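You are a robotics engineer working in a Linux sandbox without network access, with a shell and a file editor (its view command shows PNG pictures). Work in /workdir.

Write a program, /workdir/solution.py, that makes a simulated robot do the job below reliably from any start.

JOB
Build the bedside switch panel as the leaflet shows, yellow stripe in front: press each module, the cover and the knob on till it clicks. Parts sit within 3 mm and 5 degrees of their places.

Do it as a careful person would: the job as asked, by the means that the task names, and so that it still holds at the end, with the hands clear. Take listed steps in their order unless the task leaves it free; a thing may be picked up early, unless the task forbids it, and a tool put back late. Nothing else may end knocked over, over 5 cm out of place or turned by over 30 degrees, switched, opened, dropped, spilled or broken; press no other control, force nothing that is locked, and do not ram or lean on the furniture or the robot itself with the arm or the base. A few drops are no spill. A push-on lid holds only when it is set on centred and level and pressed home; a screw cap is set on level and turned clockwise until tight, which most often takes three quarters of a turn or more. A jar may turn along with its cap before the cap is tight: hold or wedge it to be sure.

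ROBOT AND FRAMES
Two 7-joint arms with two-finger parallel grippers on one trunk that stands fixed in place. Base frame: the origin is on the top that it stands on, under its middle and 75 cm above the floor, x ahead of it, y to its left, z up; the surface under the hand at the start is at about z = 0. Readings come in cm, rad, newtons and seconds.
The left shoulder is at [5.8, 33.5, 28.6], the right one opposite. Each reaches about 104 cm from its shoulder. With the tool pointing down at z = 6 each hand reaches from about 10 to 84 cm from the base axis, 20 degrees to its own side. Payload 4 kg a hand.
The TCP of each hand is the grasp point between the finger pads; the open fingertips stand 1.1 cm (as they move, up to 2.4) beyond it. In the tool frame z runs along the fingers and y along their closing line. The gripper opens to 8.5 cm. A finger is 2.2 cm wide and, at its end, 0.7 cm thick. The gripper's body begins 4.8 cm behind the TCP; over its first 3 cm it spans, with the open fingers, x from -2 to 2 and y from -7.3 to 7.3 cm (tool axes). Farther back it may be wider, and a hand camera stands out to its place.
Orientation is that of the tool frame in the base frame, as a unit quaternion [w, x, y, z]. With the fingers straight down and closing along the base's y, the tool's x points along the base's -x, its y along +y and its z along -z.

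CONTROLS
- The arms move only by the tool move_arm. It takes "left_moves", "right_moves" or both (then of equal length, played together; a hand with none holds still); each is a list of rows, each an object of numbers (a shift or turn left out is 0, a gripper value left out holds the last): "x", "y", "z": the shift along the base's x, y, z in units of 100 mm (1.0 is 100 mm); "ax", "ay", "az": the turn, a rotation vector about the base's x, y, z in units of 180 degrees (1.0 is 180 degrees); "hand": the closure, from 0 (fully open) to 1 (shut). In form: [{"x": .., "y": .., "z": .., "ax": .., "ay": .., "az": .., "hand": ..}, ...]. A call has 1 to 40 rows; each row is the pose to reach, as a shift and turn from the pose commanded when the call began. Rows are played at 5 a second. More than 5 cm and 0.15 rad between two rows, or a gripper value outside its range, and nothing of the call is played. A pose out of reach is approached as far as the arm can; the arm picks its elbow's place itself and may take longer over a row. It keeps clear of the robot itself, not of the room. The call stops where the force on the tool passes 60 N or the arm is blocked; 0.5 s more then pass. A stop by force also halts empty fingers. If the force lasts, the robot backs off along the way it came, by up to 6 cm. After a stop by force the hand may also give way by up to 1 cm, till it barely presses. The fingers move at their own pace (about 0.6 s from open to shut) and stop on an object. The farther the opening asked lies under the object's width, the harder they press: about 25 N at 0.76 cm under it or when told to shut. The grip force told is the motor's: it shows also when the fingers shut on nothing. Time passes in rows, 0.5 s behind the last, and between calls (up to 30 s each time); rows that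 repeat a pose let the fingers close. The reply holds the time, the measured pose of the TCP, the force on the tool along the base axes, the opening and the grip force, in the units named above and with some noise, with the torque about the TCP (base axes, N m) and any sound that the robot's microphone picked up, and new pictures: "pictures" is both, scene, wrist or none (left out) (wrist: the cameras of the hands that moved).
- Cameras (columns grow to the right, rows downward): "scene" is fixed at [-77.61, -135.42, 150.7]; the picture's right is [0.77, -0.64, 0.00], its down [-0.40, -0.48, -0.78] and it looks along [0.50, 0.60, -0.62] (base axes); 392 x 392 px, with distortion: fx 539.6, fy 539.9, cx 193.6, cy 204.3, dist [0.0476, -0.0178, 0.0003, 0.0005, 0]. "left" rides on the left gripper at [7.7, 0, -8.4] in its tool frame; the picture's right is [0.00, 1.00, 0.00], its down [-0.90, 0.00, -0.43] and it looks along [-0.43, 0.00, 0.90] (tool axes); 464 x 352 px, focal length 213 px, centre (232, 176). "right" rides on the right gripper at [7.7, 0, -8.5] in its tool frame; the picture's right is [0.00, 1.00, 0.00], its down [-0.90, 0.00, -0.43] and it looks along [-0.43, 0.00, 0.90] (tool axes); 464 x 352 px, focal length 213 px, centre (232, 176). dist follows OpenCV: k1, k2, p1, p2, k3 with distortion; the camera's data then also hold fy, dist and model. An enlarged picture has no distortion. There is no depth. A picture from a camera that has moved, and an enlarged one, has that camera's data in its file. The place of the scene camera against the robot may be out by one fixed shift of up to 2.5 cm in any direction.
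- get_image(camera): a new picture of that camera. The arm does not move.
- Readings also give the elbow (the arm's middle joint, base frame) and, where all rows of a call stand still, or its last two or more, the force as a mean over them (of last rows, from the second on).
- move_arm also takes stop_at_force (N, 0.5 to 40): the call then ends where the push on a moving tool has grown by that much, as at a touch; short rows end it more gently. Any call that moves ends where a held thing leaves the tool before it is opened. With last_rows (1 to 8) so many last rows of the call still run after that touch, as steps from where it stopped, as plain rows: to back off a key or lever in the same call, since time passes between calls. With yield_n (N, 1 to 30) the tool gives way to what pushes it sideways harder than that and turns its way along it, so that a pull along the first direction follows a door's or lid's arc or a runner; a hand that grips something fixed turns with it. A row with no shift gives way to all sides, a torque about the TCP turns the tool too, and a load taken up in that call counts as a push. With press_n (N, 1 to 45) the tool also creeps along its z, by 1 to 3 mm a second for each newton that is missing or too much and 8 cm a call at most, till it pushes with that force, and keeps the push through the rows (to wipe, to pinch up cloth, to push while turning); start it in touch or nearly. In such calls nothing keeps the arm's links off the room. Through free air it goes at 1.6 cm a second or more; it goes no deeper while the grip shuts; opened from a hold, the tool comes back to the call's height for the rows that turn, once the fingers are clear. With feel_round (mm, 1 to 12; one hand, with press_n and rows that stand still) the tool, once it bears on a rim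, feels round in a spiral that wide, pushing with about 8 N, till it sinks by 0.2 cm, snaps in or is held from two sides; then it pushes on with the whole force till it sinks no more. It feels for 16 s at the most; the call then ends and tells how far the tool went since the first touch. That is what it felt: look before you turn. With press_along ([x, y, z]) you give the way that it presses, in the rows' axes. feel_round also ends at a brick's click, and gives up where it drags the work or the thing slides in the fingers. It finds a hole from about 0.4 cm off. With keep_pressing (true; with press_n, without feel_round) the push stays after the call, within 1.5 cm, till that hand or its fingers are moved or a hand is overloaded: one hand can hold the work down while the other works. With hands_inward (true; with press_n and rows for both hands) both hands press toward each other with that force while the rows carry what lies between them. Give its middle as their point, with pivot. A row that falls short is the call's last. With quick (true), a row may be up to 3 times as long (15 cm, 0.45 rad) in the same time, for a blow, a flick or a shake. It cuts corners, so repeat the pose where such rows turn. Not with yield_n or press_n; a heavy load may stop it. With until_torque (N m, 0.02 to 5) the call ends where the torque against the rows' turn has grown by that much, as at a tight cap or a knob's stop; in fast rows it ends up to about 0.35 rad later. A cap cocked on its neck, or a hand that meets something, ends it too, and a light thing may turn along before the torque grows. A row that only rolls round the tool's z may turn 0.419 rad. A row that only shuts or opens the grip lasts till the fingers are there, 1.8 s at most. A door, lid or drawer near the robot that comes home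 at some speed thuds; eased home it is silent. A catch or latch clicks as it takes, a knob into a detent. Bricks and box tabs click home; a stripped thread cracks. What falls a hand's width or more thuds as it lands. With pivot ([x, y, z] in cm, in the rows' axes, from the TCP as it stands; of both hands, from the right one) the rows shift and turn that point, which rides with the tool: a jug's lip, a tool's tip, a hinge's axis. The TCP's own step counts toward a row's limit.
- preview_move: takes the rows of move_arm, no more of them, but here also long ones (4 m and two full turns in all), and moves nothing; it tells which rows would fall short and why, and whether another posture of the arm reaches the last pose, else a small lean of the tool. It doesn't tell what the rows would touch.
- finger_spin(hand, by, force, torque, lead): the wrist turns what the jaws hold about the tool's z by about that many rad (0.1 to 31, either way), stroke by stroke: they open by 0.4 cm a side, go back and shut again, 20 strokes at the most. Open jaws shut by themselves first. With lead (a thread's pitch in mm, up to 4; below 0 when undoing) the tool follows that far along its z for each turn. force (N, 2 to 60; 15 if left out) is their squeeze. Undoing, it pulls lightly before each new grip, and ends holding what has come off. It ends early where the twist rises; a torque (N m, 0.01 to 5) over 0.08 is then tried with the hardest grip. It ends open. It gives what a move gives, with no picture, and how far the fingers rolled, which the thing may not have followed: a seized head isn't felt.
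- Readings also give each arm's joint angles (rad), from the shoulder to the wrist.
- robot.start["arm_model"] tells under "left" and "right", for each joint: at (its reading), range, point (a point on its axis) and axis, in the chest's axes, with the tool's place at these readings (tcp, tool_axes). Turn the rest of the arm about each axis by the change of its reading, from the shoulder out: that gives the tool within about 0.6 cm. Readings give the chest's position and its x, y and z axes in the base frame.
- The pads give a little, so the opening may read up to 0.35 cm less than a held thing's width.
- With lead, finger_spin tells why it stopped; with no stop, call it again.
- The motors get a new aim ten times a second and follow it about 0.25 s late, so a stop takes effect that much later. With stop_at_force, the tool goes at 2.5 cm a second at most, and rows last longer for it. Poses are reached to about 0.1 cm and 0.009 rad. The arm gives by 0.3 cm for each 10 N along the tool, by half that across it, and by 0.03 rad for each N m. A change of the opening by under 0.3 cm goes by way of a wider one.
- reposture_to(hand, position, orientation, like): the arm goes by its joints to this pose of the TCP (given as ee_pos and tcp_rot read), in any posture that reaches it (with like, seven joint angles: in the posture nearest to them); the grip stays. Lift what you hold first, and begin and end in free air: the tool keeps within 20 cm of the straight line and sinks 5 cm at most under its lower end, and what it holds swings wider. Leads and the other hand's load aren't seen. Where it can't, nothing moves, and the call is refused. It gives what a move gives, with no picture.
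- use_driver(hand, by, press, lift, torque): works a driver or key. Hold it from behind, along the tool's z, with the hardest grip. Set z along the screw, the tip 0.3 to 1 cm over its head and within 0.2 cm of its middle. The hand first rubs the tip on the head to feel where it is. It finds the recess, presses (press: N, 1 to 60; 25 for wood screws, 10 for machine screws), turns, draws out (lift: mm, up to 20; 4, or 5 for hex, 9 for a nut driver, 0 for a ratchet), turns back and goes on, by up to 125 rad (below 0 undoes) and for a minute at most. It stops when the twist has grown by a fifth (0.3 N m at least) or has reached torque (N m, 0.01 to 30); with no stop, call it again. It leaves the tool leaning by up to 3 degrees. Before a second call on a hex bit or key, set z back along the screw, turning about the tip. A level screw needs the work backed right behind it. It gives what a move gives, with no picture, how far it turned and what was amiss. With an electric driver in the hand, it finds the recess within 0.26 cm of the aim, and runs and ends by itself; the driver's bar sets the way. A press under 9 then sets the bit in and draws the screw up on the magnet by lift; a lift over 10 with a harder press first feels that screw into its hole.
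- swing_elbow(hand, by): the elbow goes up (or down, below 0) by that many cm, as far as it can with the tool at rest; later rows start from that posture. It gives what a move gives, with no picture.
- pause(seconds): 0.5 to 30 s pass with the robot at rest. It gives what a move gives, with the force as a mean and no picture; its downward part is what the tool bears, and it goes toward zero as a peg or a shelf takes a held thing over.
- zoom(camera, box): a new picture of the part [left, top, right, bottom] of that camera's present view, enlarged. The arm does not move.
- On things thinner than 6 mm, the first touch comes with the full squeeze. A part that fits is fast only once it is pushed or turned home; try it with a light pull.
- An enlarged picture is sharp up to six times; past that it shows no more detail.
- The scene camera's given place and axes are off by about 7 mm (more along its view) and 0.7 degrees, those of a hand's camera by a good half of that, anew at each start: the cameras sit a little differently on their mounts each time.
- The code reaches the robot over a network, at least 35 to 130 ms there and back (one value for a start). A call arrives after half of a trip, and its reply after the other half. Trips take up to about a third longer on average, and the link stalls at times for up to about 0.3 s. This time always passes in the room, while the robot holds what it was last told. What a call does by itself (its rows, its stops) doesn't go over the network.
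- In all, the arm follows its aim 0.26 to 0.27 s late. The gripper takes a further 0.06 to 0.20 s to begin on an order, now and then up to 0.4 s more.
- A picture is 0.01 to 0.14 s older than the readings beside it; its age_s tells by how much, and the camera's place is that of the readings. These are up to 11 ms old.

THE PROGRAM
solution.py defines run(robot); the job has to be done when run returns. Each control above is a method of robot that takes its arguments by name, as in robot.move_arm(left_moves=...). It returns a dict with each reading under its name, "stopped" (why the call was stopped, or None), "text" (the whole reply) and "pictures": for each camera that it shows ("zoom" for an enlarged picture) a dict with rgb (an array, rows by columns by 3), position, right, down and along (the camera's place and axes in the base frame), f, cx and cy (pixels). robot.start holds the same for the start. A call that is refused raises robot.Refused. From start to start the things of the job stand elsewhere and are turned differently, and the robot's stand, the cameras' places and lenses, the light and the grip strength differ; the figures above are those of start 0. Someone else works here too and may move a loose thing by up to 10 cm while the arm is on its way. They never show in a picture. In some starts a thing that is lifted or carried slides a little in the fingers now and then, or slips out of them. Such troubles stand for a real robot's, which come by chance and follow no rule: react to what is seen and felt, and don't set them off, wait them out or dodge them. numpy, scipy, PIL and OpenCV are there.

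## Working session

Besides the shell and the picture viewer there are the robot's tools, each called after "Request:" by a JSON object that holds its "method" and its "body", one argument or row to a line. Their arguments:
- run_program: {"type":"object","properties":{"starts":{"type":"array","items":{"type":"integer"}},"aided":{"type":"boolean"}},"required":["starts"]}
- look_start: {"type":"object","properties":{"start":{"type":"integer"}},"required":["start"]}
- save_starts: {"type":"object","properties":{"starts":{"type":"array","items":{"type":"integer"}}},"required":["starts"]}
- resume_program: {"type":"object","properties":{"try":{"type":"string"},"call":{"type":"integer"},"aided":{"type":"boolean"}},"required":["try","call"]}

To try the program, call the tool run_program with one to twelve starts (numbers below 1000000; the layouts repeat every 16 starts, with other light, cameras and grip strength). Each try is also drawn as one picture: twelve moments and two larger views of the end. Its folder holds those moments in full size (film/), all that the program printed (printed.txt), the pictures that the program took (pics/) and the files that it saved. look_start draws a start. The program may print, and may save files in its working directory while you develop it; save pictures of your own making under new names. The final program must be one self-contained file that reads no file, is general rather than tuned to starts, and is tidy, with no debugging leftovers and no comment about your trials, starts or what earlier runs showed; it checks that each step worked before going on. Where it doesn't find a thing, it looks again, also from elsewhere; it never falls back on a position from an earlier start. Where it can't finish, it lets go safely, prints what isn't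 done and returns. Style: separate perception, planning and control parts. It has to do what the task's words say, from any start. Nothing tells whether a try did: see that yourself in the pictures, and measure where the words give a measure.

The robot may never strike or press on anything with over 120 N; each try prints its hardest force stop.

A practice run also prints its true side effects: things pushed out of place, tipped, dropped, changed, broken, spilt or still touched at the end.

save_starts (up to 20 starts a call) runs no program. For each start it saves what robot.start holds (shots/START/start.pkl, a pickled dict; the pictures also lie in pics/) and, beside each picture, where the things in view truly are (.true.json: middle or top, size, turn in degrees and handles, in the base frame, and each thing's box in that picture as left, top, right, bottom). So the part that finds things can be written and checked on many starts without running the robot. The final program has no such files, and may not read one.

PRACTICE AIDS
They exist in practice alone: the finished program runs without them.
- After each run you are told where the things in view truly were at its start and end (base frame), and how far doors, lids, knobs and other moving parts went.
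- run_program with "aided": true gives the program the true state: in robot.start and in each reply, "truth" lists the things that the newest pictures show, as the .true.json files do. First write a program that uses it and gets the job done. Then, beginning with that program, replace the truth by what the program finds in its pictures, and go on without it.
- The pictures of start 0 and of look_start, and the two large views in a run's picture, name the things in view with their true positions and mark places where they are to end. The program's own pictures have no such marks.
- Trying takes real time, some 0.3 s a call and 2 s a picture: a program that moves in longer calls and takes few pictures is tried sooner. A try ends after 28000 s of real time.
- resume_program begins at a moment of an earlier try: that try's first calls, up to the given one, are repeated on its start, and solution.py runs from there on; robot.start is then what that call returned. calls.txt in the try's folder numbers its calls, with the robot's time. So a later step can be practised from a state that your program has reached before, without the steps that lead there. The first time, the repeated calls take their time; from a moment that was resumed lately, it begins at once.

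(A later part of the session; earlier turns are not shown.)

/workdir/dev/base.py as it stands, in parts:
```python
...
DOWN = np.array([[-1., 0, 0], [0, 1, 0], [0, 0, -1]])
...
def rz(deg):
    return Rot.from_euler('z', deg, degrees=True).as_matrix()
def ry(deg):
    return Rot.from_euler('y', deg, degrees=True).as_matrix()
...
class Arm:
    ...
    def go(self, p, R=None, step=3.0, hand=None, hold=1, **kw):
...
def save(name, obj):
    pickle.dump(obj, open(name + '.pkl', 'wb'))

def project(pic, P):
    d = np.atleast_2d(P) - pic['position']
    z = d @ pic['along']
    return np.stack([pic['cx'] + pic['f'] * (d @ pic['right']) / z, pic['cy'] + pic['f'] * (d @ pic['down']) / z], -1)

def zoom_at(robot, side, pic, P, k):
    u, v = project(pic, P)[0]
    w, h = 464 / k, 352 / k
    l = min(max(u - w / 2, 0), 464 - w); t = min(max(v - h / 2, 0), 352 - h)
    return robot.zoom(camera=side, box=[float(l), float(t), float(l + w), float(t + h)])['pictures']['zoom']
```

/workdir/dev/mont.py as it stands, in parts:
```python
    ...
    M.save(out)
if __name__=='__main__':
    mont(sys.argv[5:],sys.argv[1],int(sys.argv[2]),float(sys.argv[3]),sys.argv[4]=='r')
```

View /workdir/view/a.png

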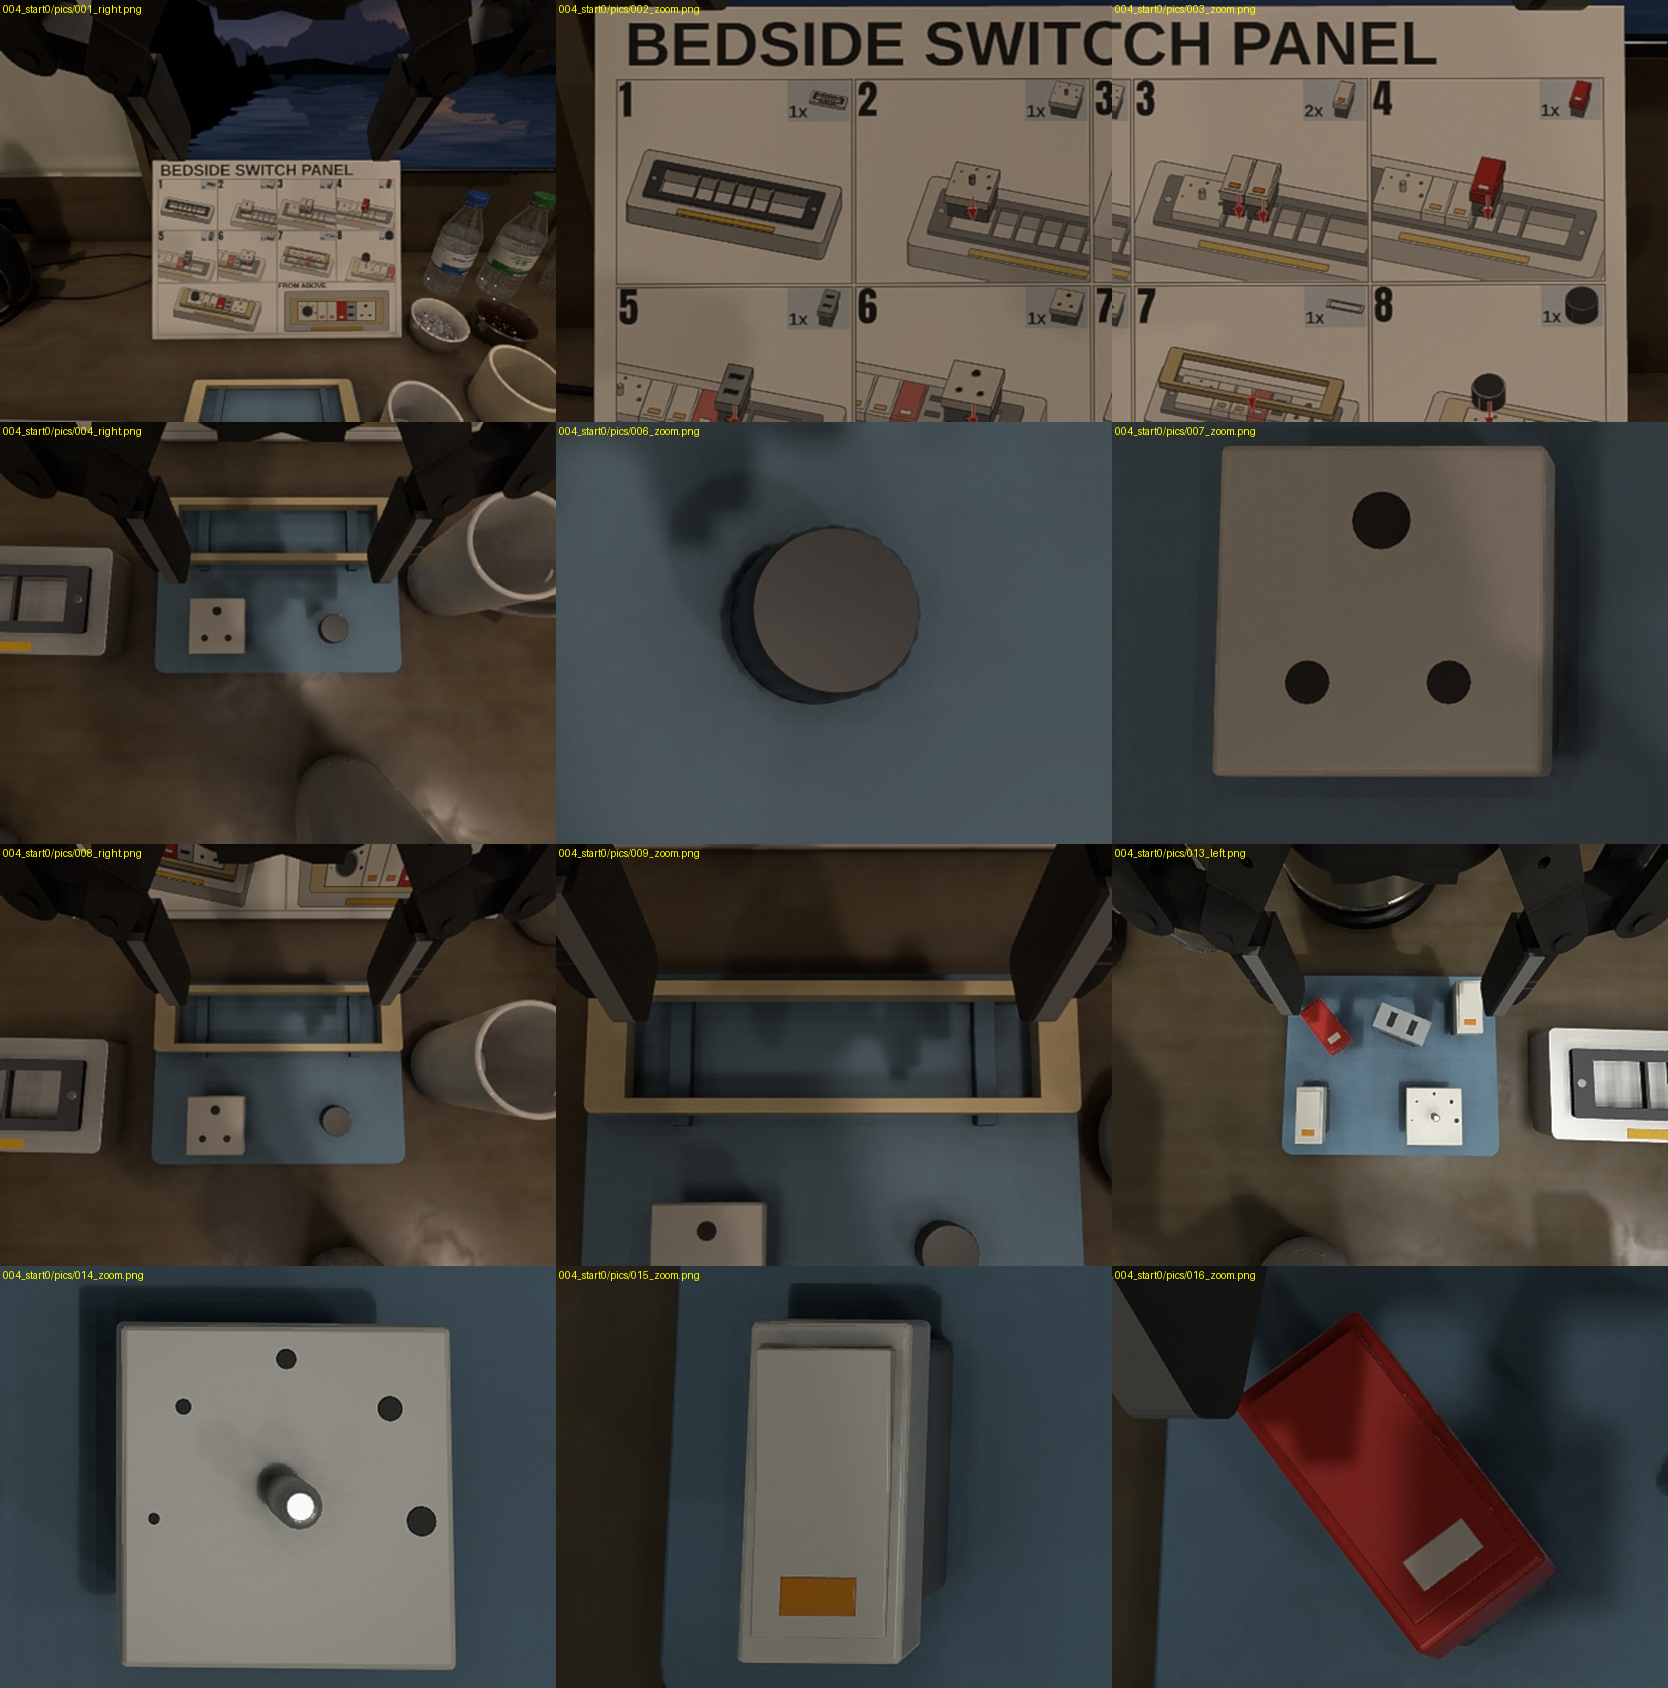

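View /workdir/view/b.png

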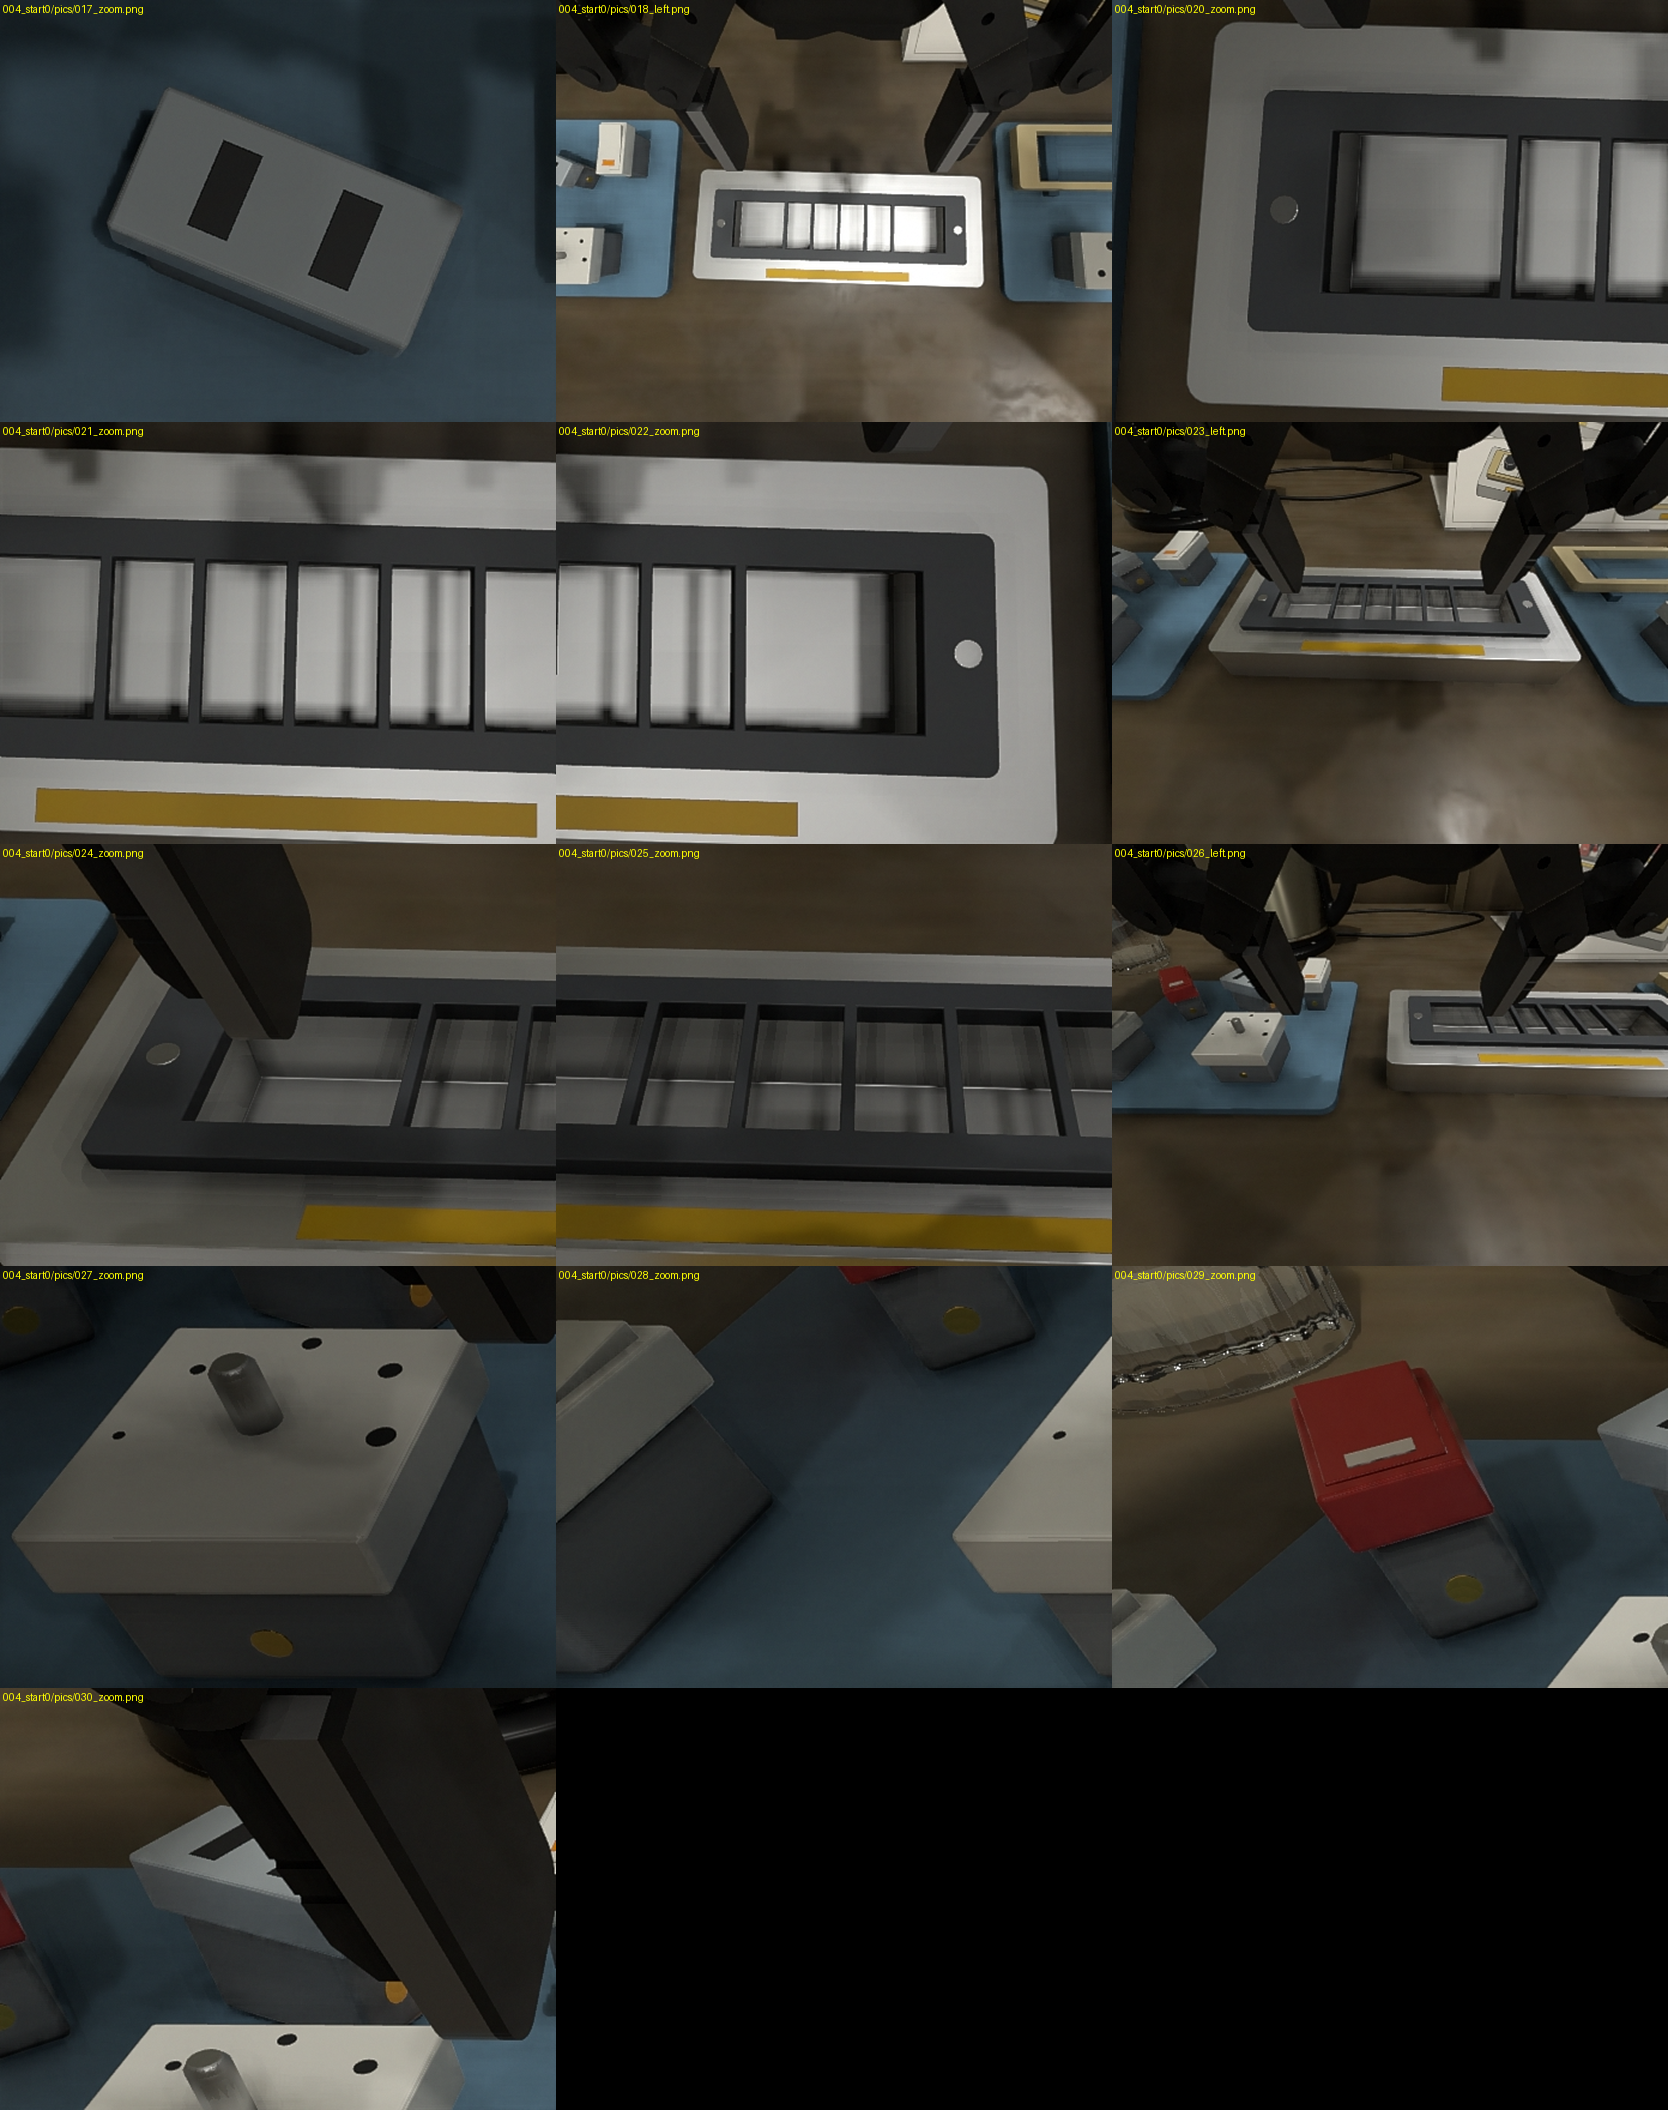

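View /workdir/view/c.png

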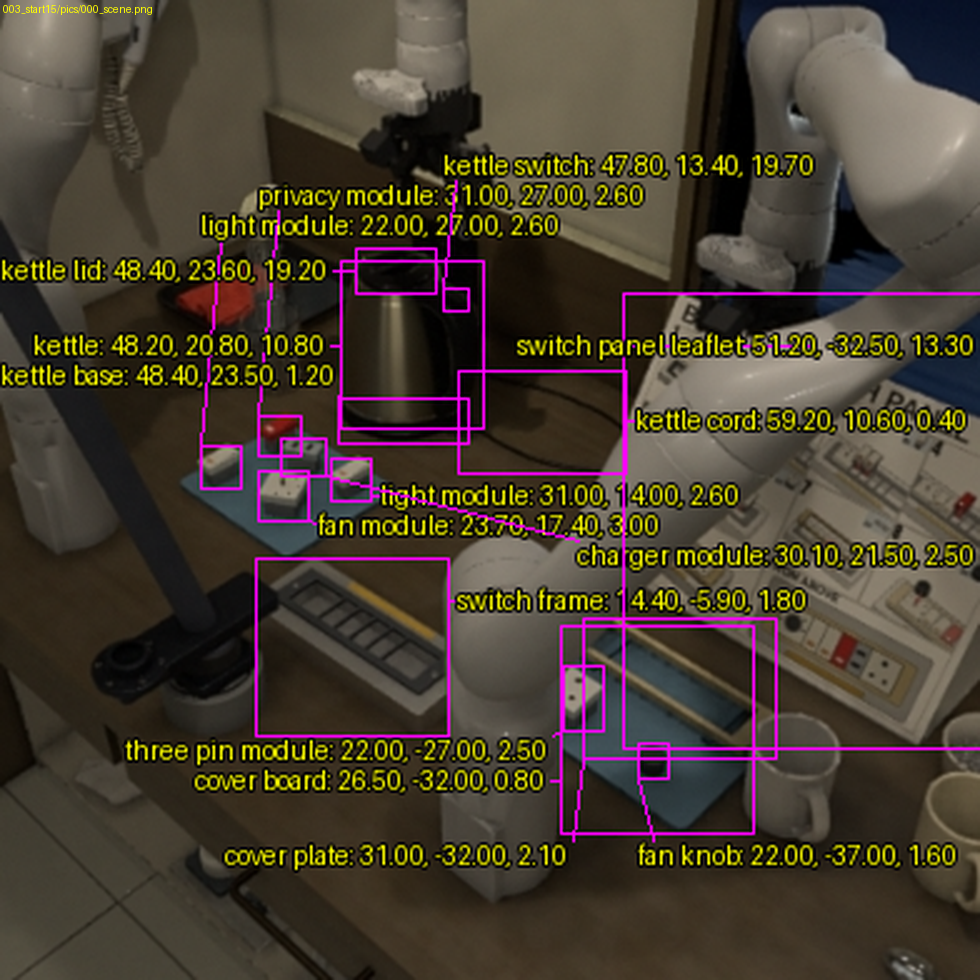

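```bash
cd /workdir; cat > dev/rect.py <<'EOF'
import sys; sys.path.insert(0,'dev')
from base import *
import json
from PIL import Image, ImageDraw
def load(path):
    d=json.load(open(path.replace('.png','.json')))
    for k in ['position','right','down','along']: d[k]=np.array(d[k])
    d['rgb']=np.array(Image.open(path).convert('RGB'))
    return d
def ortho(pic,c,yaw,z,w,h,s):
    # part frame: u along yaw, v = u rotated +90; picture shows u to the right and v up
    R=rz(yaw); U,V=np.meshgrid((np.arange(int(w*s))+.5)/s-w/2, h/2-(np.arange(int(h*s))+.5)/s)
    P=np.stack([U,V,0*U],-1).reshape(-1,3)@R.T+[c[0],c[1],z]
    q=project(pic,P).reshape(U.shape+(2,)).astype(np.float32)-0.5
    return cv2.remap(pic['rgb'],q[...,0],q[...,1],cv2.INTER_CUBIC)
def grid(im,w,h,s,step=1.0,gain=1.6):
    im=Image.fromarray(np.clip(im*gain,0,255).astype(np.uint8)); d=ImageDraw.Draw(im)
    for u in np.arange(-30,30,step):
        x=(u+w/2)*s; d.line([x,0,x,10],fill=(0,255,0)); d.text((x+2,10),f'{u:g}',fill=(0,255,0))
        y=(h/2-u)*s; d.line([0,y,10,y],fill=(0,255,0)); d.text((12,y-5),f'{u:g}',fill=(0,255,0))
    return np.array(im)
if __name__=='__main__':
    p='runs/004_start0/pics/'
    ims=[grid(ortho(load(p+n),(24.6,-0.2),-91,3.5,26,11,55),26,11,55) for n in ['020_zoom.png','021_zoom.png','022_zoom.png']]
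    Image.fromarray(np.vstack(ims)).save('view/a.png')
    ims=[grid(ortho(load(p+n),c,y,z,6,6,80),6,6,80,0.5) for n,c,y,z in [('014_zoom.png',(22,22),-90,4.1),('015_zoom.png',(22,32),-90,4.2),('016_zoom.png',(29.3,31),-52,4.2),('017_zoom.png',(29.5,24.6),158,4.1),('007_zoom.png',(22,-22),-90,4.1),('006_zoom.png',(22,-32),-90,2.4)]]
    Image.fromarray(np.vstack([np.hstack(ims[:3]),np.hstack(ims[3:])])).save('view/b.png')
EOF
python3 dev/rect.py
```

```text
(no output)
```

View /workdir/view/a.png

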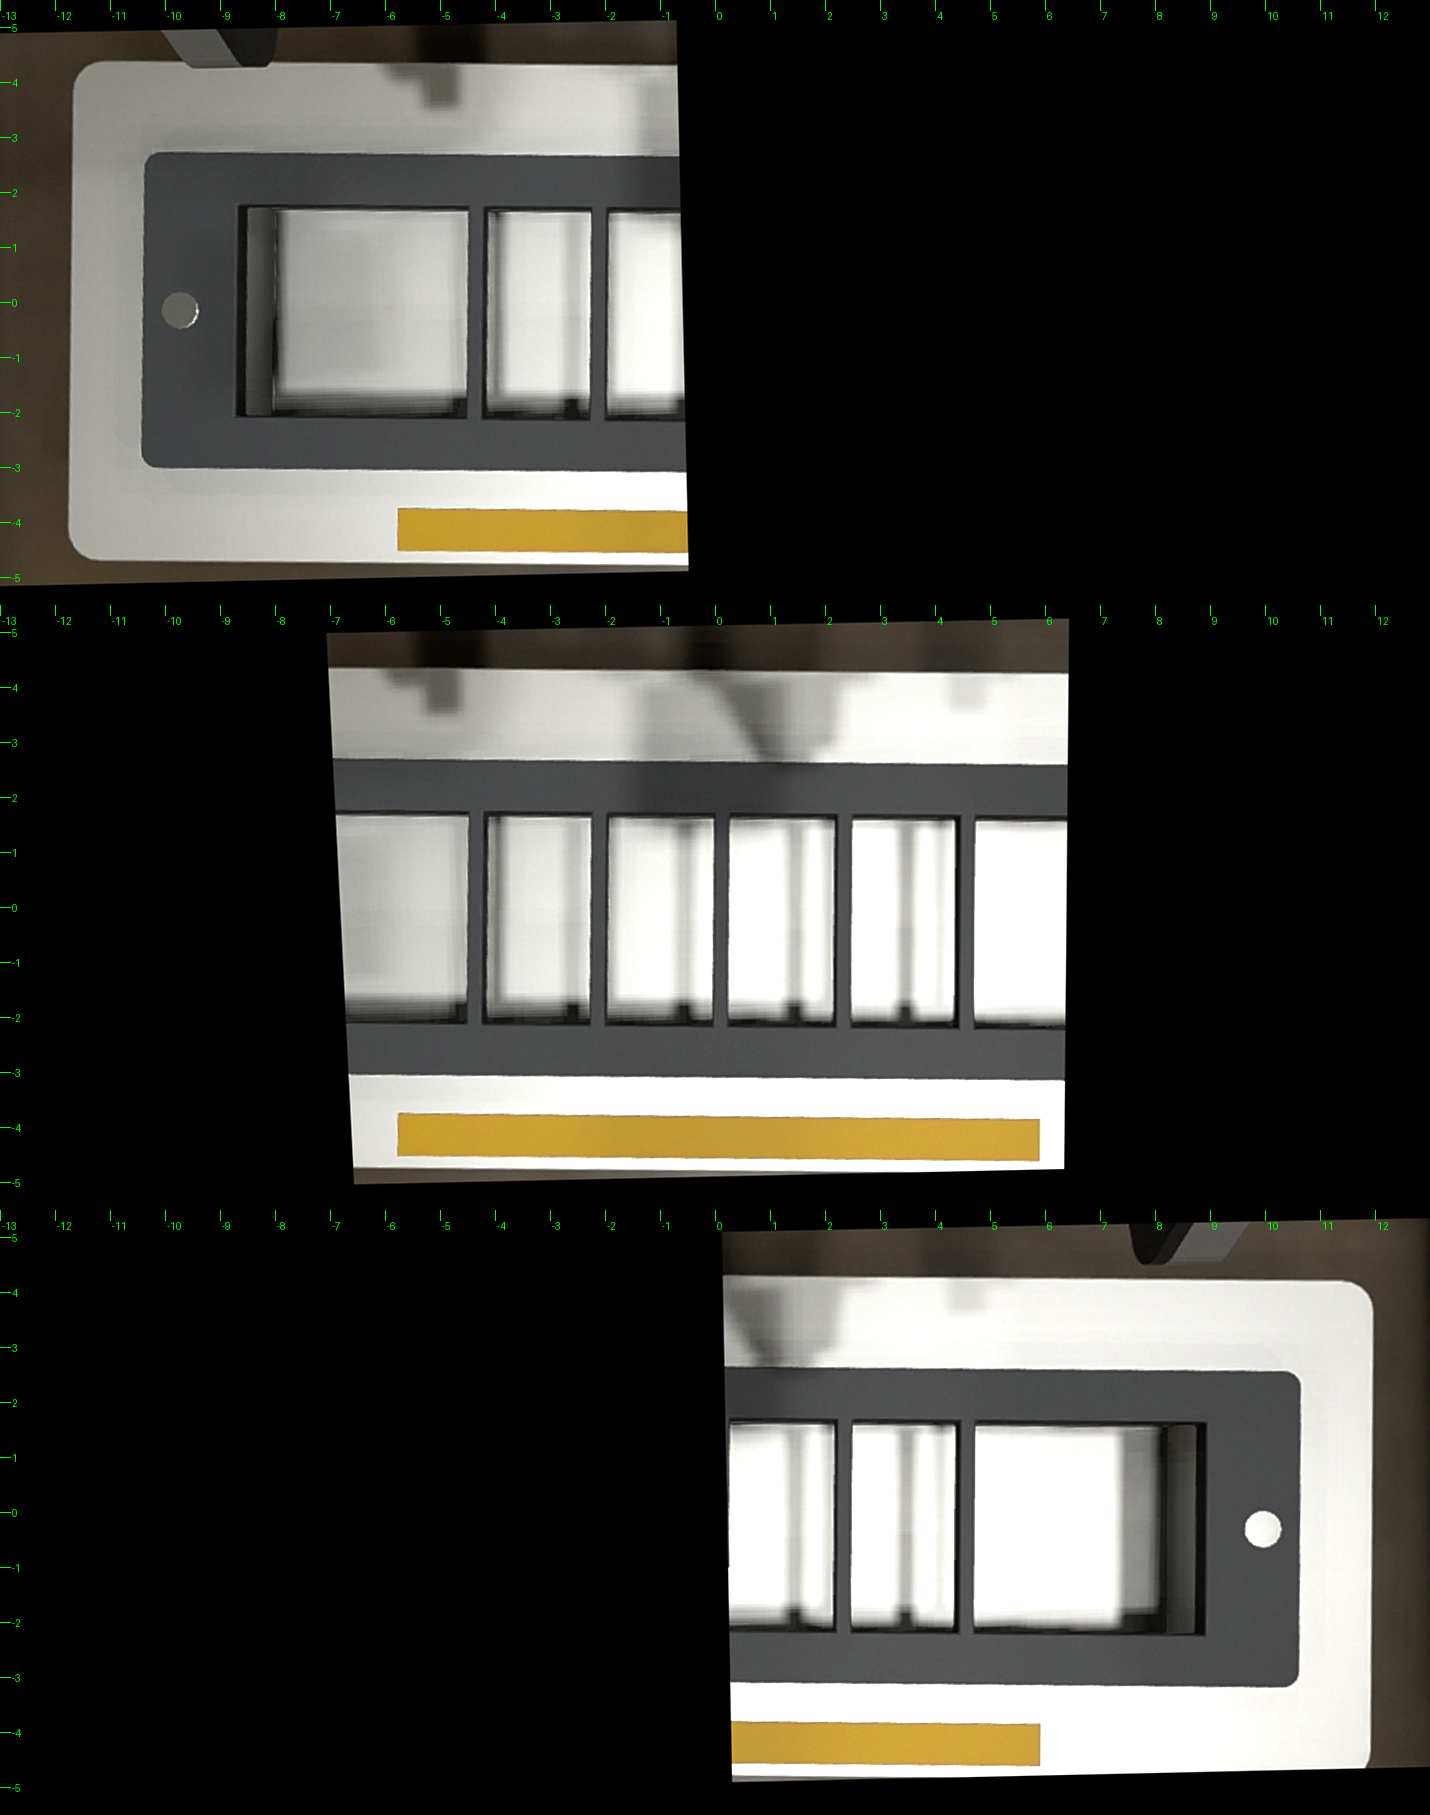

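View /workdir/view/b.png

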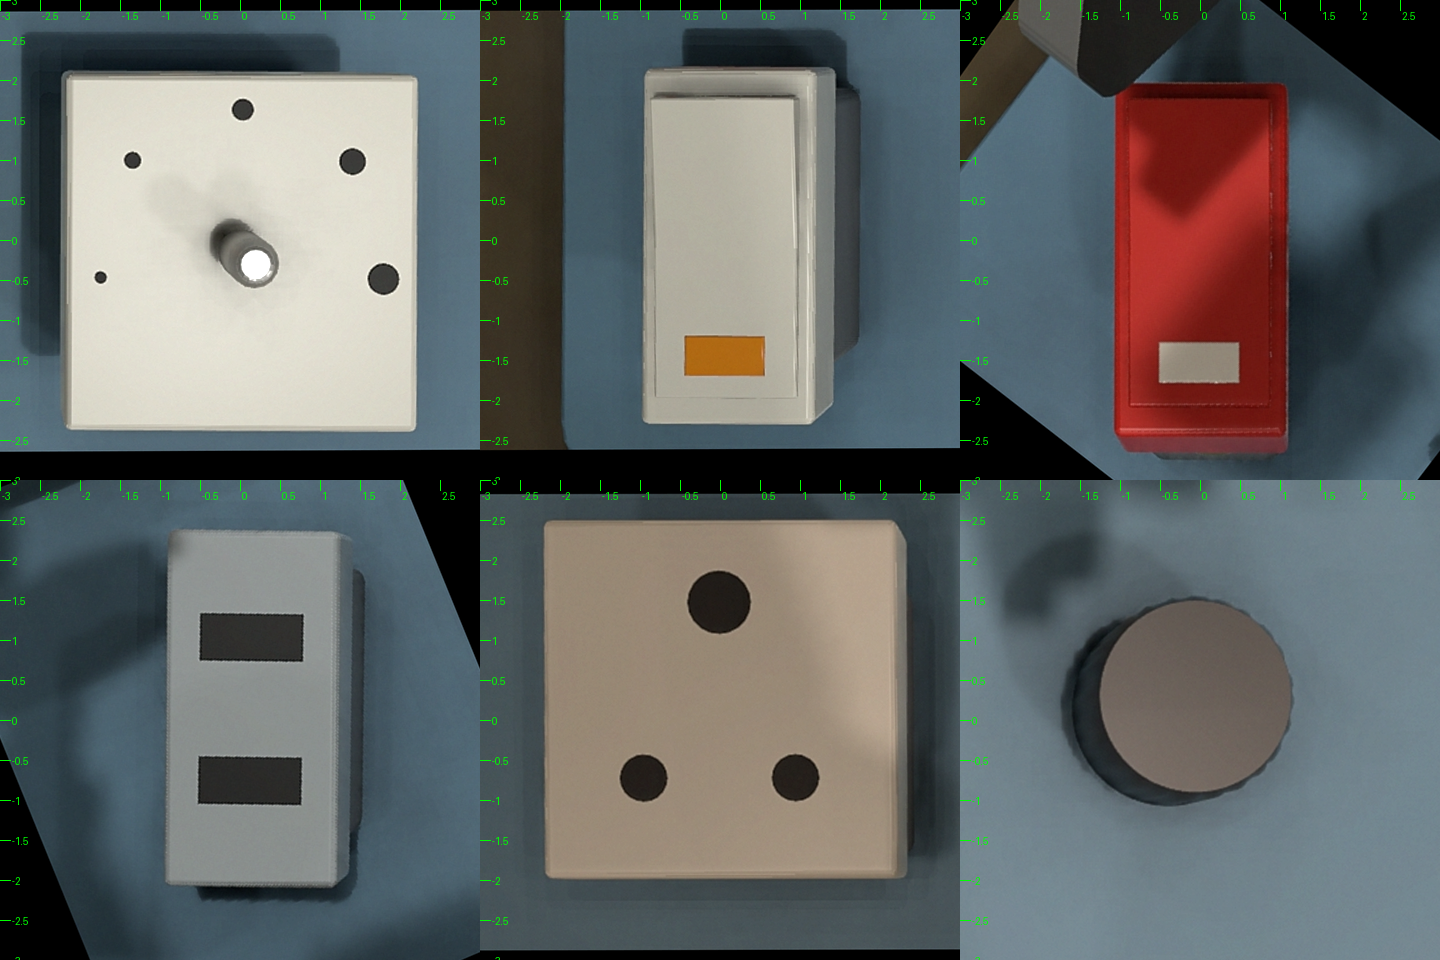

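```bash
cd /workdir; cat >> dev/base.py <<'EOF'

CAM_P = np.array([7.7, 0, -8.45]); CAM_A = np.array([-0.43, 0, 0.903])
def view_pose(P, dist, yaw, tilt):
    """tool pose whose camera looks at P from dist; tilt 25.5 looks straight down"""
    R = rz(yaw) @ ry(tilt) @ DOWN
    c = np.array(P, float) - dist * (R @ CAM_A)
    return c - R @ CAM_P, R
def brief(r, side):
    return ' '.join(f'{k}={r[side + "_" + k]}' for k in ['ee_pos', 'tcp_rot', 'wrist_force', 'wrist_torque', 'finger_gap', 'grip_force', 'joint angles', 'elbow']) + f' t={r["time_s"]}'
def extra(r):
    return [l for l in r['text'].split('\n') if not l.startswith(('left_', 'right_', 'chest', 'time_s'))]
EOF
cat dev/base.py > solution.py; cat >> solution.py <<'EOF'

def run(robot):
    L, Rr = Arm(robot, 'left'), Arm(robot, 'right')
    out = []
    Rr.go([30, -30, 32], DOWN)
    L.go([30, 20, 30], DOWN)
    F = [24.6, -0.2, 3.5]
    def shot(A, tag, P, dist, yaw, tilt, k, more=()):
        p, R = view_pose(P, dist, yaw, tilt)
        r = A.go(p, R, pictures='wrist', hold=3)
        print(tag, yaw, tilt, np.round(p, 2), brief(r, A.side), extra(r))
        pic = r['pictures'][A.side]
        out.append((tag, A.side, 'full', pic, r[A.side + '_ee_pos'], r[A.side + '_tcp_rot']))
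        for Q, kk in [(P, k)] + list(more):
            out.append((tag, A.side, 'zoom', zoom_at(robot, A.side, pic, Q, kk), r[A.side + '_ee_pos'], r[A.side + '_tcp_rot']))
    shot(L, 'frame', F, 22, 0, 25, 1.9)
    shot(L, 'frame', F, 22, 0, 0, 1.9)
    shot(L, 'frame', F, 24, 45, 5, 1.9)
    shot(L, 'frame', F, 26, 90, 10, 1.9)
    shot(L, 'frame', F, 24, 135, 5, 1.9)
    shot(L, 'frame', F, 22, 180, 0, 1.9)
    shot(L, 'frame', F, 24, 90, 0, 1.9)
    shot(L, 'frame', F, 24, 0, 0, 1.9)
    shot(L, 'frame', F, 24, -45, 0, 1.9)
    shot(L, 'frame', F, 24, -90, 0, 1.9)
    M = [27, 26, 3]
    mods = [([22, 22, 3], 5), ([22, 32, 3], 5), ([29.3, 31, 3], 5), ([29.5, 24.6, 3], 5)]
    shot(L, 'mods', M, 22, -90, -15, 2, mods)
    shot(L, 'mods', M, 22, 0, -10, 2, mods)
    shot(L, 'mods', M, 22, 90, -15, 2, mods)
    L.go([34, 10, 15], DOWN)
    for h in [0, 0.3, 0.47, 0.7, 1.0]:
        L.go([36, 5, 3.5], DOWN, hand=h, hold=5)
        r = L.go([36, 5, 0], DOWN, step=0.15, stop_at_force=4)
        r = robot.pause(seconds=0.5)
        print('touch', h, brief(r, 'left'))
        r = L.go([36, 5, 6], DOWN, pictures='wrist')
    save('out', out)
EOF
```

```text
(no output)
```

Request:
{"method": "run_program", "body": {
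  "starts": [0],
  "aided": true
}}

```text
start 0: the program ran to its end; ended at 80 s after 61 calls; force stops 0; side effects: none; picture: runs/005_start0/film.png
truly, at the start (base frame, cm): switch frame middle [24.6, -0.2, 1.8], turned -91.0 degrees; fan module middle [22.0, 22.0, 3.0], turned -90.0 degrees; light module middle [31.0, 19.0, 2.6], turned -90.0 degrees; light module middle [22.0, 32.0, 2.6], turned -90.0 degrees; privacy module middle [29.3, 31.0, 2.6], turned -52.0 degrees; charger module middle [29.5, 24.6, 2.5], turned 158.0 degrees; three pin module middle [22.0, -22.0, 2.5], turned -90.0 degrees; fan knob middle [22.0, -32.0, 1.6], turned -90.0 degrees; cover plate middle [31.0, -27.0, 2.1], turned -90.0 degrees; kettle switch middle [47.8, 18.4, 19.7], turned to 0.0 degrees (shut 0.0, open 14.0); kettle lid middle [48.4, 28.6, 19.2], turned to -0.0 degrees (shut 0.0, open 80.0); kettle middle [48.2, 25.8, 10.8], turned -93.0 degrees; switch panel leaflet middle [51.2, -27.7, 13.3], turned -90.0 degrees; kettle base middle [48.3, 28.5, 1.2], turned -93.0 degrees; kettle cord middle [59.2, 15.6, 0.4]; kettle plug middle [67.9, 41.0, 7.0], turned -90.0 degrees
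truly, at the end (base frame, cm): switch frame middle [24.6, -0.2, 1.8], turned -91.0 degrees; fan module middle [22.0, 22.0, 3.0], turned -90.0 degrees; light module middle [31.0, 19.0, 2.6], turned -90.0 degrees; light module middle [22.0, 32.0, 2.6], turned -90.0 degrees; privacy module middle [29.3, 31.0, 2.6], turned -52.0 degrees; charger module middle [29.5, 24.6, 2.5], turned 158.0 degrees; three pin module middle [22.0, -22.0, 2.5], turned -90.0 degrees; fan knob middle [22.0, -32.0, 1.6], turned -90.0 degrees; cover plate middle [31.0, -27.0, 2.1], turned -90.0 degrees; module board middle [26.5, 25.5, 0.4], turned -90.0 degrees; kettle middle [48.2, 25.8, 10.8], turned -93.0 degrees; kettle cord middle [59.2, 15.6, 0.4]; kettle base middle [48.3, 28.5, 1.2], turned -93.0 degrees; switch panel leaflet middle [51.2, -27.7, 13.3], turned -90.0 degrees; mug middle [26.0, -44.5, 4.3], turned -125.0 degrees; cover board middle [26.5, -27.0, 0.8], turned -90.0 degrees
truly, parts that move: kettle switch turns from 0 (shut) to 14 (open) degrees: 0 at the start, 0 to 0 on the way, 0 at the end; kettle lid turns from 0 (shut) to 80 (open) degrees: -0 at the start, -0 to -0 on the way, -0 at the end; middle desk drawer slides from 0 (shut) to 350 (open) mm: 0 at the start, 0 to 0 on the way, 0 at the end
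40.2 ['left hand out of reach, approached as far as the arm can: row 1 (row 1: joint 4, 7 at its end (1 is at the shoulder); short by 0.2 cm and 0.052 rad)', "left joints allow a turn about the tool's z of: [0.349, -6.283]"]
STOP stopped in row 7 (left hand): the arm was blocked (upper arm on something outside); the commanded pose is now the measured one
STOP stopped in row 18 (left hand): the force on the tool changed by as much as was asked; the commanded pose now lies on the row's line, as far along as the tool got
touch 0 ee_pos=[36.0, 4.93, 1.11] tcp_rot=[0.001, -0.001, 1.0, -0.002] wrist_force=[-0.9, -0.6, -0.2] wrist_torque=[0.02, 0.02, 0.01] finger_gap=8.51 grip_force=0.1 joint angles=[0.002, 1.508, -1.581, 1.958, 1.511, 1.553, 1.18] elbow=[48.14, 34.07, 32.01] t=52.0
STOP stopped in row 13 (left hand): the force on the tool changed by as much as was asked; the commanded pose now lies on the row's line, as far along as the tool got
touch 0.3 ee_pos=[35.95, 4.99, 1.92] tcp_rot=[0.001, -0.001, 1.0, -0.002] wrist_force=[0.1, 0.1, -0.4] wrist_torque=[0.02, 0.03, 0.0] finger_gap=5.93 grip_force=0.1 joint angles=[0.0, 1.489, -1.59, 1.958, 1.491, 1.555, 1.182] elbow=[47.76, 34.29, 32.47] t=59.2
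STOP stopped in row 11 (left hand): the force on the tool changed by as much as was asked; the commanded pose now lies on the row's line, as far along as the tool got
touch 0.47 ee_pos=[36.08, 5.03, 2.19] tcp_rot=[-0.001, 0.0, 1.0, 0.0] wrist_force=[-1.0, -1.0, -0.3] wrist_torque=[-0.01, 0.03, 0.02] finger_gap=4.52 grip_force=0.1 joint angles=[-0.002, 1.482, -1.59, 1.95, 1.478, 1.555, 1.192] elbow=[47.71, 33.97, 32.69] t=66.0
STOP stopped in row 10 (left hand): the force on the tool changed by as much as was asked; the commanded pose now lies on the row's line, as far along as the tool got
touch 0.7 ee_pos=[35.99, 5.06, 2.4] tcp_rot=[-0.001, 0.0, 1.0, 0.001] wrist_force=[-0.6, -0.4, -0.8] wrist_torque=[-0.02, 0.01, 0.0] finger_gap=2.5 grip_force=0.0 joint angles=[0.0, 1.475, -1.59, 1.951, 1.471, 1.553, 1.19] elbow=[47.93, 34.04, 33.25] t=72.5
STOP stopped in row 10 (left hand): the force on the tool changed by as much as was asked; the commanded pose now lies on the row's line, as far along as the tool got
touch 1.0 ee_pos=[36.01, 4.96, 2.4] tcp_rot=[-0.001, 0.0, 1.0, 0.001] wrist_force=[-0.5, 0.2, 0.5] wrist_torque=[-0.02, -0.02, -0.02] finger_gap=0.0 grip_force=18.3 joint angles=[0.003, 1.473, -1.588, 1.948, 1.471, 1.552, 1.19] elbow=[47.72, 33.97, 33.43] t=78.9
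```

```bash
cd /workdir; cut -c1-420 runs/005_start0/printed.txt | head -20
```

```text
frame 0 25 [27.83 -0.2  14.59] ee_pos=[28.0, -0.22, 14.7] tcp_rot=[-0.214, 0.0, 0.977, 0.0] wrist_force=[0.1, 0.4, 1.1] wrist_torque=[-0.02, 0.03, -0.05] finger_gap=8.51 grip_force=0.1 joint angles=[0.183, 0.869, -1.023, 1.635, 0.354, 1.218, 1.894] elbow=[37.54, 28.16, 56.37] t=7.9 ["left joints allow a turn about the tool's z of: [1.92, -6.283]"]
frame 0 0 [22.84 -0.2  14.92] ee_pos=[22.98, -0.2, 14.99] tcp_rot=[-0.002, -0.001, 1.0, 0.001] wrist_force=[0.2, 0.5, 0.0] wrist_torque=[0.01, -0.01, -0.01] finger_gap=8.51 grip_force=0.1 joint angles=[0.436, 0.543, -0.929, 1.96, 0.545, 0.915, 1.494] elbow=[25.62, 24.73, 64.91] t=9.9 ["left joints allow a turn about the tool's z of: [2.269, -5.934]"]
frame 45 5 [23.57 -1.23 16.9 ] ee_pos=[23.57, -1.28, 16.92] tcp_rot=[-0.041, -0.383, 0.923, -0.015] wrist_force=[0.6, -0.4, -1.0] wrist_torque=[-0.01, 0.04, 0.02] finger_gap=8.51 grip_force=0.0 joint angles=[0.456, 0.459, -0.78, 1.922, 0.307, 0.876, 0.979] elbow=[22.41, 25.44, 66.58] t=12.6 ["left joints allow a turn about the tool's z of: [2.967, -5.236]"]
frame 90 10 [24.6  -1.02 18.9 ] ee_pos=[24.57, -0.99, 18.87] tcp_rot=[-0.062, -0.703, 0.706, -0.06] wrist_force=[0.5, -0.1, -0.1] wrist_torque=[0.04, 0.01, -0.02] finger_gap=8.51 grip_force=0.0 joint angles=[0.494, 0.304, -0.616, 2.007, 0.129, 0.738, 0.408] elbow=[17.02, 27.78, 69.18] t=15.2 ["left joints allow a turn about the tool's z of: [3.84, -3.84]"]
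frame 135 5 [25.63 -1.23 16.9 ] ee_pos=[25.59, -1.26, 16.92] tcp_rot=[0.017, 0.923, -0.382, 0.041] wrist_force=[0.1, 0.3, -0.4] wrist_torque=[0.02, -0.02, -0.02] finger_gap=8.51 grip_force=0.1 joint angles=[0.805, 0.344, -0.337, 1.965, 0.202, 0.775, -0.475] elbow=[16.02, 23.47, 68.07] t=17.9 ["left joints allow a turn about the tool's z of: [4.538, -3.665]"]
frame 180 0 [26.36 -0.2  14.92] ee_pos=[26.28, -0.17, 15.0] tcp_rot=[0.0, 1.0, -0.001, -0.001] wrist_force=[0.7, 0.8, 0.9] wrist_torque=[-0.01, -0.02, 0.01] finger_gap=8.51 grip_force=0.0 joint angles=[0.908, 0.398, -0.147, 1.93, 0.077, 0.819, -1.093] elbow=[16.61, 20.63, 67.38] t=20.6 ["left joints allow a turn about the tool's z of: [5.236, -2.967]"]
frame 90 0 [24.6  -2.82 16.72] ee_pos=[24.57, -2.79, 16.71] tcp_rot=[0.001, -0.707, 0.708, 0.001] wrist_force=[-0.4, 0.4, 0.0] wrist_torque=[-0.01, -0.02, 0.0] finger_gap=8.51 grip_force=0.1 joint angles=[0.693, 0.454, -0.552, 1.85, 0.293, 0.922, 0.194] elbow=[20.47, 21.92, 66.5] t=24.4 ["left joints allow a turn about the tool's z of: [3.665, -4.363]"]
frame 0 0 [21.98 -0.2  16.72] ee_pos=[21.98, -0.19, 16.74] tcp_rot=[0.0, 0.001, 1.0, -0.001] wrist_force=[-0.3, -0.1, -1.1] wrist_torque=[-0.03, 0.01, 0.01] finger_gap=8.51 grip_force=0.0 joint angles=[0.408, 0.518, -0.998, 1.951, 0.532, 0.96, 1.475] elbow=[24.78, 25.74, 65.54] t=28.3 ["left joints allow a turn about the tool's z of: [2.269, -5.934]"]
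frame -45 0 [22.75  1.65 16.72] ee_pos=[22.8, 1.65, 16.76] tcp_rot=[-0.001, 0.383, 0.924, -0.001] wrist_force=[-0.4, -0.3, -0.5] wrist_torque=[-0.01, 0.0, 0.02] finger_gap=8.51 grip_force=0.1 joint angles=[0.241, 0.62, -1.234, 1.984, 0.684, 1.042, 2.133] elbow=[29.48, 28.02, 63.47] t=30.9 ["left joints allow a turn about the tool's z of: [1.571, -6.283]"]
frame -90 0 [24.6   2.42 16.72] ee_pos=[24.67, 2.31, 16.72] tcp_rot=[-0.001, 0.707, 0.708, -0.001] wrist_force=[0.0, 0.7, -0.3] wrist_torque=[-0.01, -0.04, 0.0] finger_gap=8.51 grip_force=0.1 joint angles=[0.147, 0.782, -1.426, 1.972, 0.848, 1.19, 2.798] elbow=[34.88, 29.87, 58.83] t=33.5 ["left joints allow a turn about the tool's z of: [0.698, -6.283]"]
mods -90 -15 [27.   30.65 13.57] ee_pos=[26.93, 30.72, 13.47] tcp_rot=[0.094, 0.701, 0.701, -0.092] wrist_force=[-0.3, 0.2, -0.4] wrist_torque=[-0.03, 0.04, 0.01] finger_gap=8.51 grip_force=0.0 joint angles=[-0.929, 1.522, -2.274, 2.45, 0.99, 1.691, 3.06] elbow=[29.93, 67.52, 31.33] t=36.7 ["left joints allow a turn about the tool's z of: [0.175, -6.283]"]
mods 0 -10 [23.28 26.   13.94] ee_pos=[26.18, 29.55, 13.65] tcp_rot=[0.096, 0.558, 0.821, -0.074] wrist_force=[0.4, -0.2, 0.0] wrist_torque=[0.01, -0.02, 0.0] finger_gap=8.51 grip_force=0.1 joint angles=[-1.045, 1.239, -2.11, 2.531, 1.026, 1.353, 2.747] elbow=[24.42, 68.11, 42.94] t=38.5 ['left hand out of reach, approached as far as the arm can: row 4 (row 4: joint 4 at its end (1 is at the shoulder); short by 0.5 c
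mods 90 -15 [27.   21.35 13.57] ee_pos=[26.46, 29.44, 13.77] tcp_rot=[0.097, 0.533, 0.837, -0.071] wrist_force=[0.1, 0.3, -0.6] wrist_torque=[-0.03, 0.0, -0.04] finger_gap=8.51 grip_force=0.1 joint angles=[-1.272, 0.846, -1.827, 2.527, 0.934, 0.883, 3.072] elbow=[13.96, 63.07, 56.79] t=40.2 ['left hand out of reach, approached as far as the arm can: row 1 (row 1: joint 4, 7 at its end (1 is at the shoulder); short by
STOP stopped in row 7 (left hand): the arm was blocked (upper arm on something outside); the commanded pose is now the measured one
STOP stopped in row 18 (left hand): the force on the tool changed by as much as was asked; the commanded pose now lies on the row's line, as far along as the tool got
touch 0 ee_pos=[36.0, 4.93, 1.11] tcp_rot=[0.001, -0.001, 1.0, -0.002] wrist_force=[-0.9, -0.6, -0.2] wrist_torque=[0.02, 0.02, 0.01] finger_gap=8.51 grip_force=0.1 joint angles=[0.002, 1.508, -1.581, 1.958, 1.511, 1.553, 1.18] elbow=[48.14, 34.07, 32.01] t=52.0
STOP stopped in row 13 (left hand): the force on the tool changed by as much as was asked; the commanded pose now lies on the row's line, as far along as the tool got
touch 0.3 ee_pos=[35.95, 4.99, 1.92] tcp_rot=[0.001, -0.001, 1.0, -0.002] wrist_force=[0.1, 0.1, -0.4] wrist_torque=[0.02, 0.03, 0.0] finger_gap=5.93 grip_force=0.1 joint angles=[0.0, 1.489, -1.59, 1.958, 1.491, 1.555, 1.182] elbow=[47.76, 34.29, 32.47] t=59.2
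STOP stopped in row 11 (left hand): the force on the tool changed by as much as was asked; the commanded pose now lies on the row's line, as far along as the tool got
touch 0.47 ee_pos=[36.08, 5.03, 2.19] tcp_rot=[-0.001, 0.0, 1.0, 0.0] wrist_force=[-1.0, -1.0, -0.3] wrist_torque=[-0.01, 0.03, 0.02] finger_gap=4.52 grip_force=0.1 joint angles=[-0.002, 1.482, -1.59, 1.95, 1.478, 1.555, 1.192] elbow=[47.71, 33.97, 32.69] t=66.0
```

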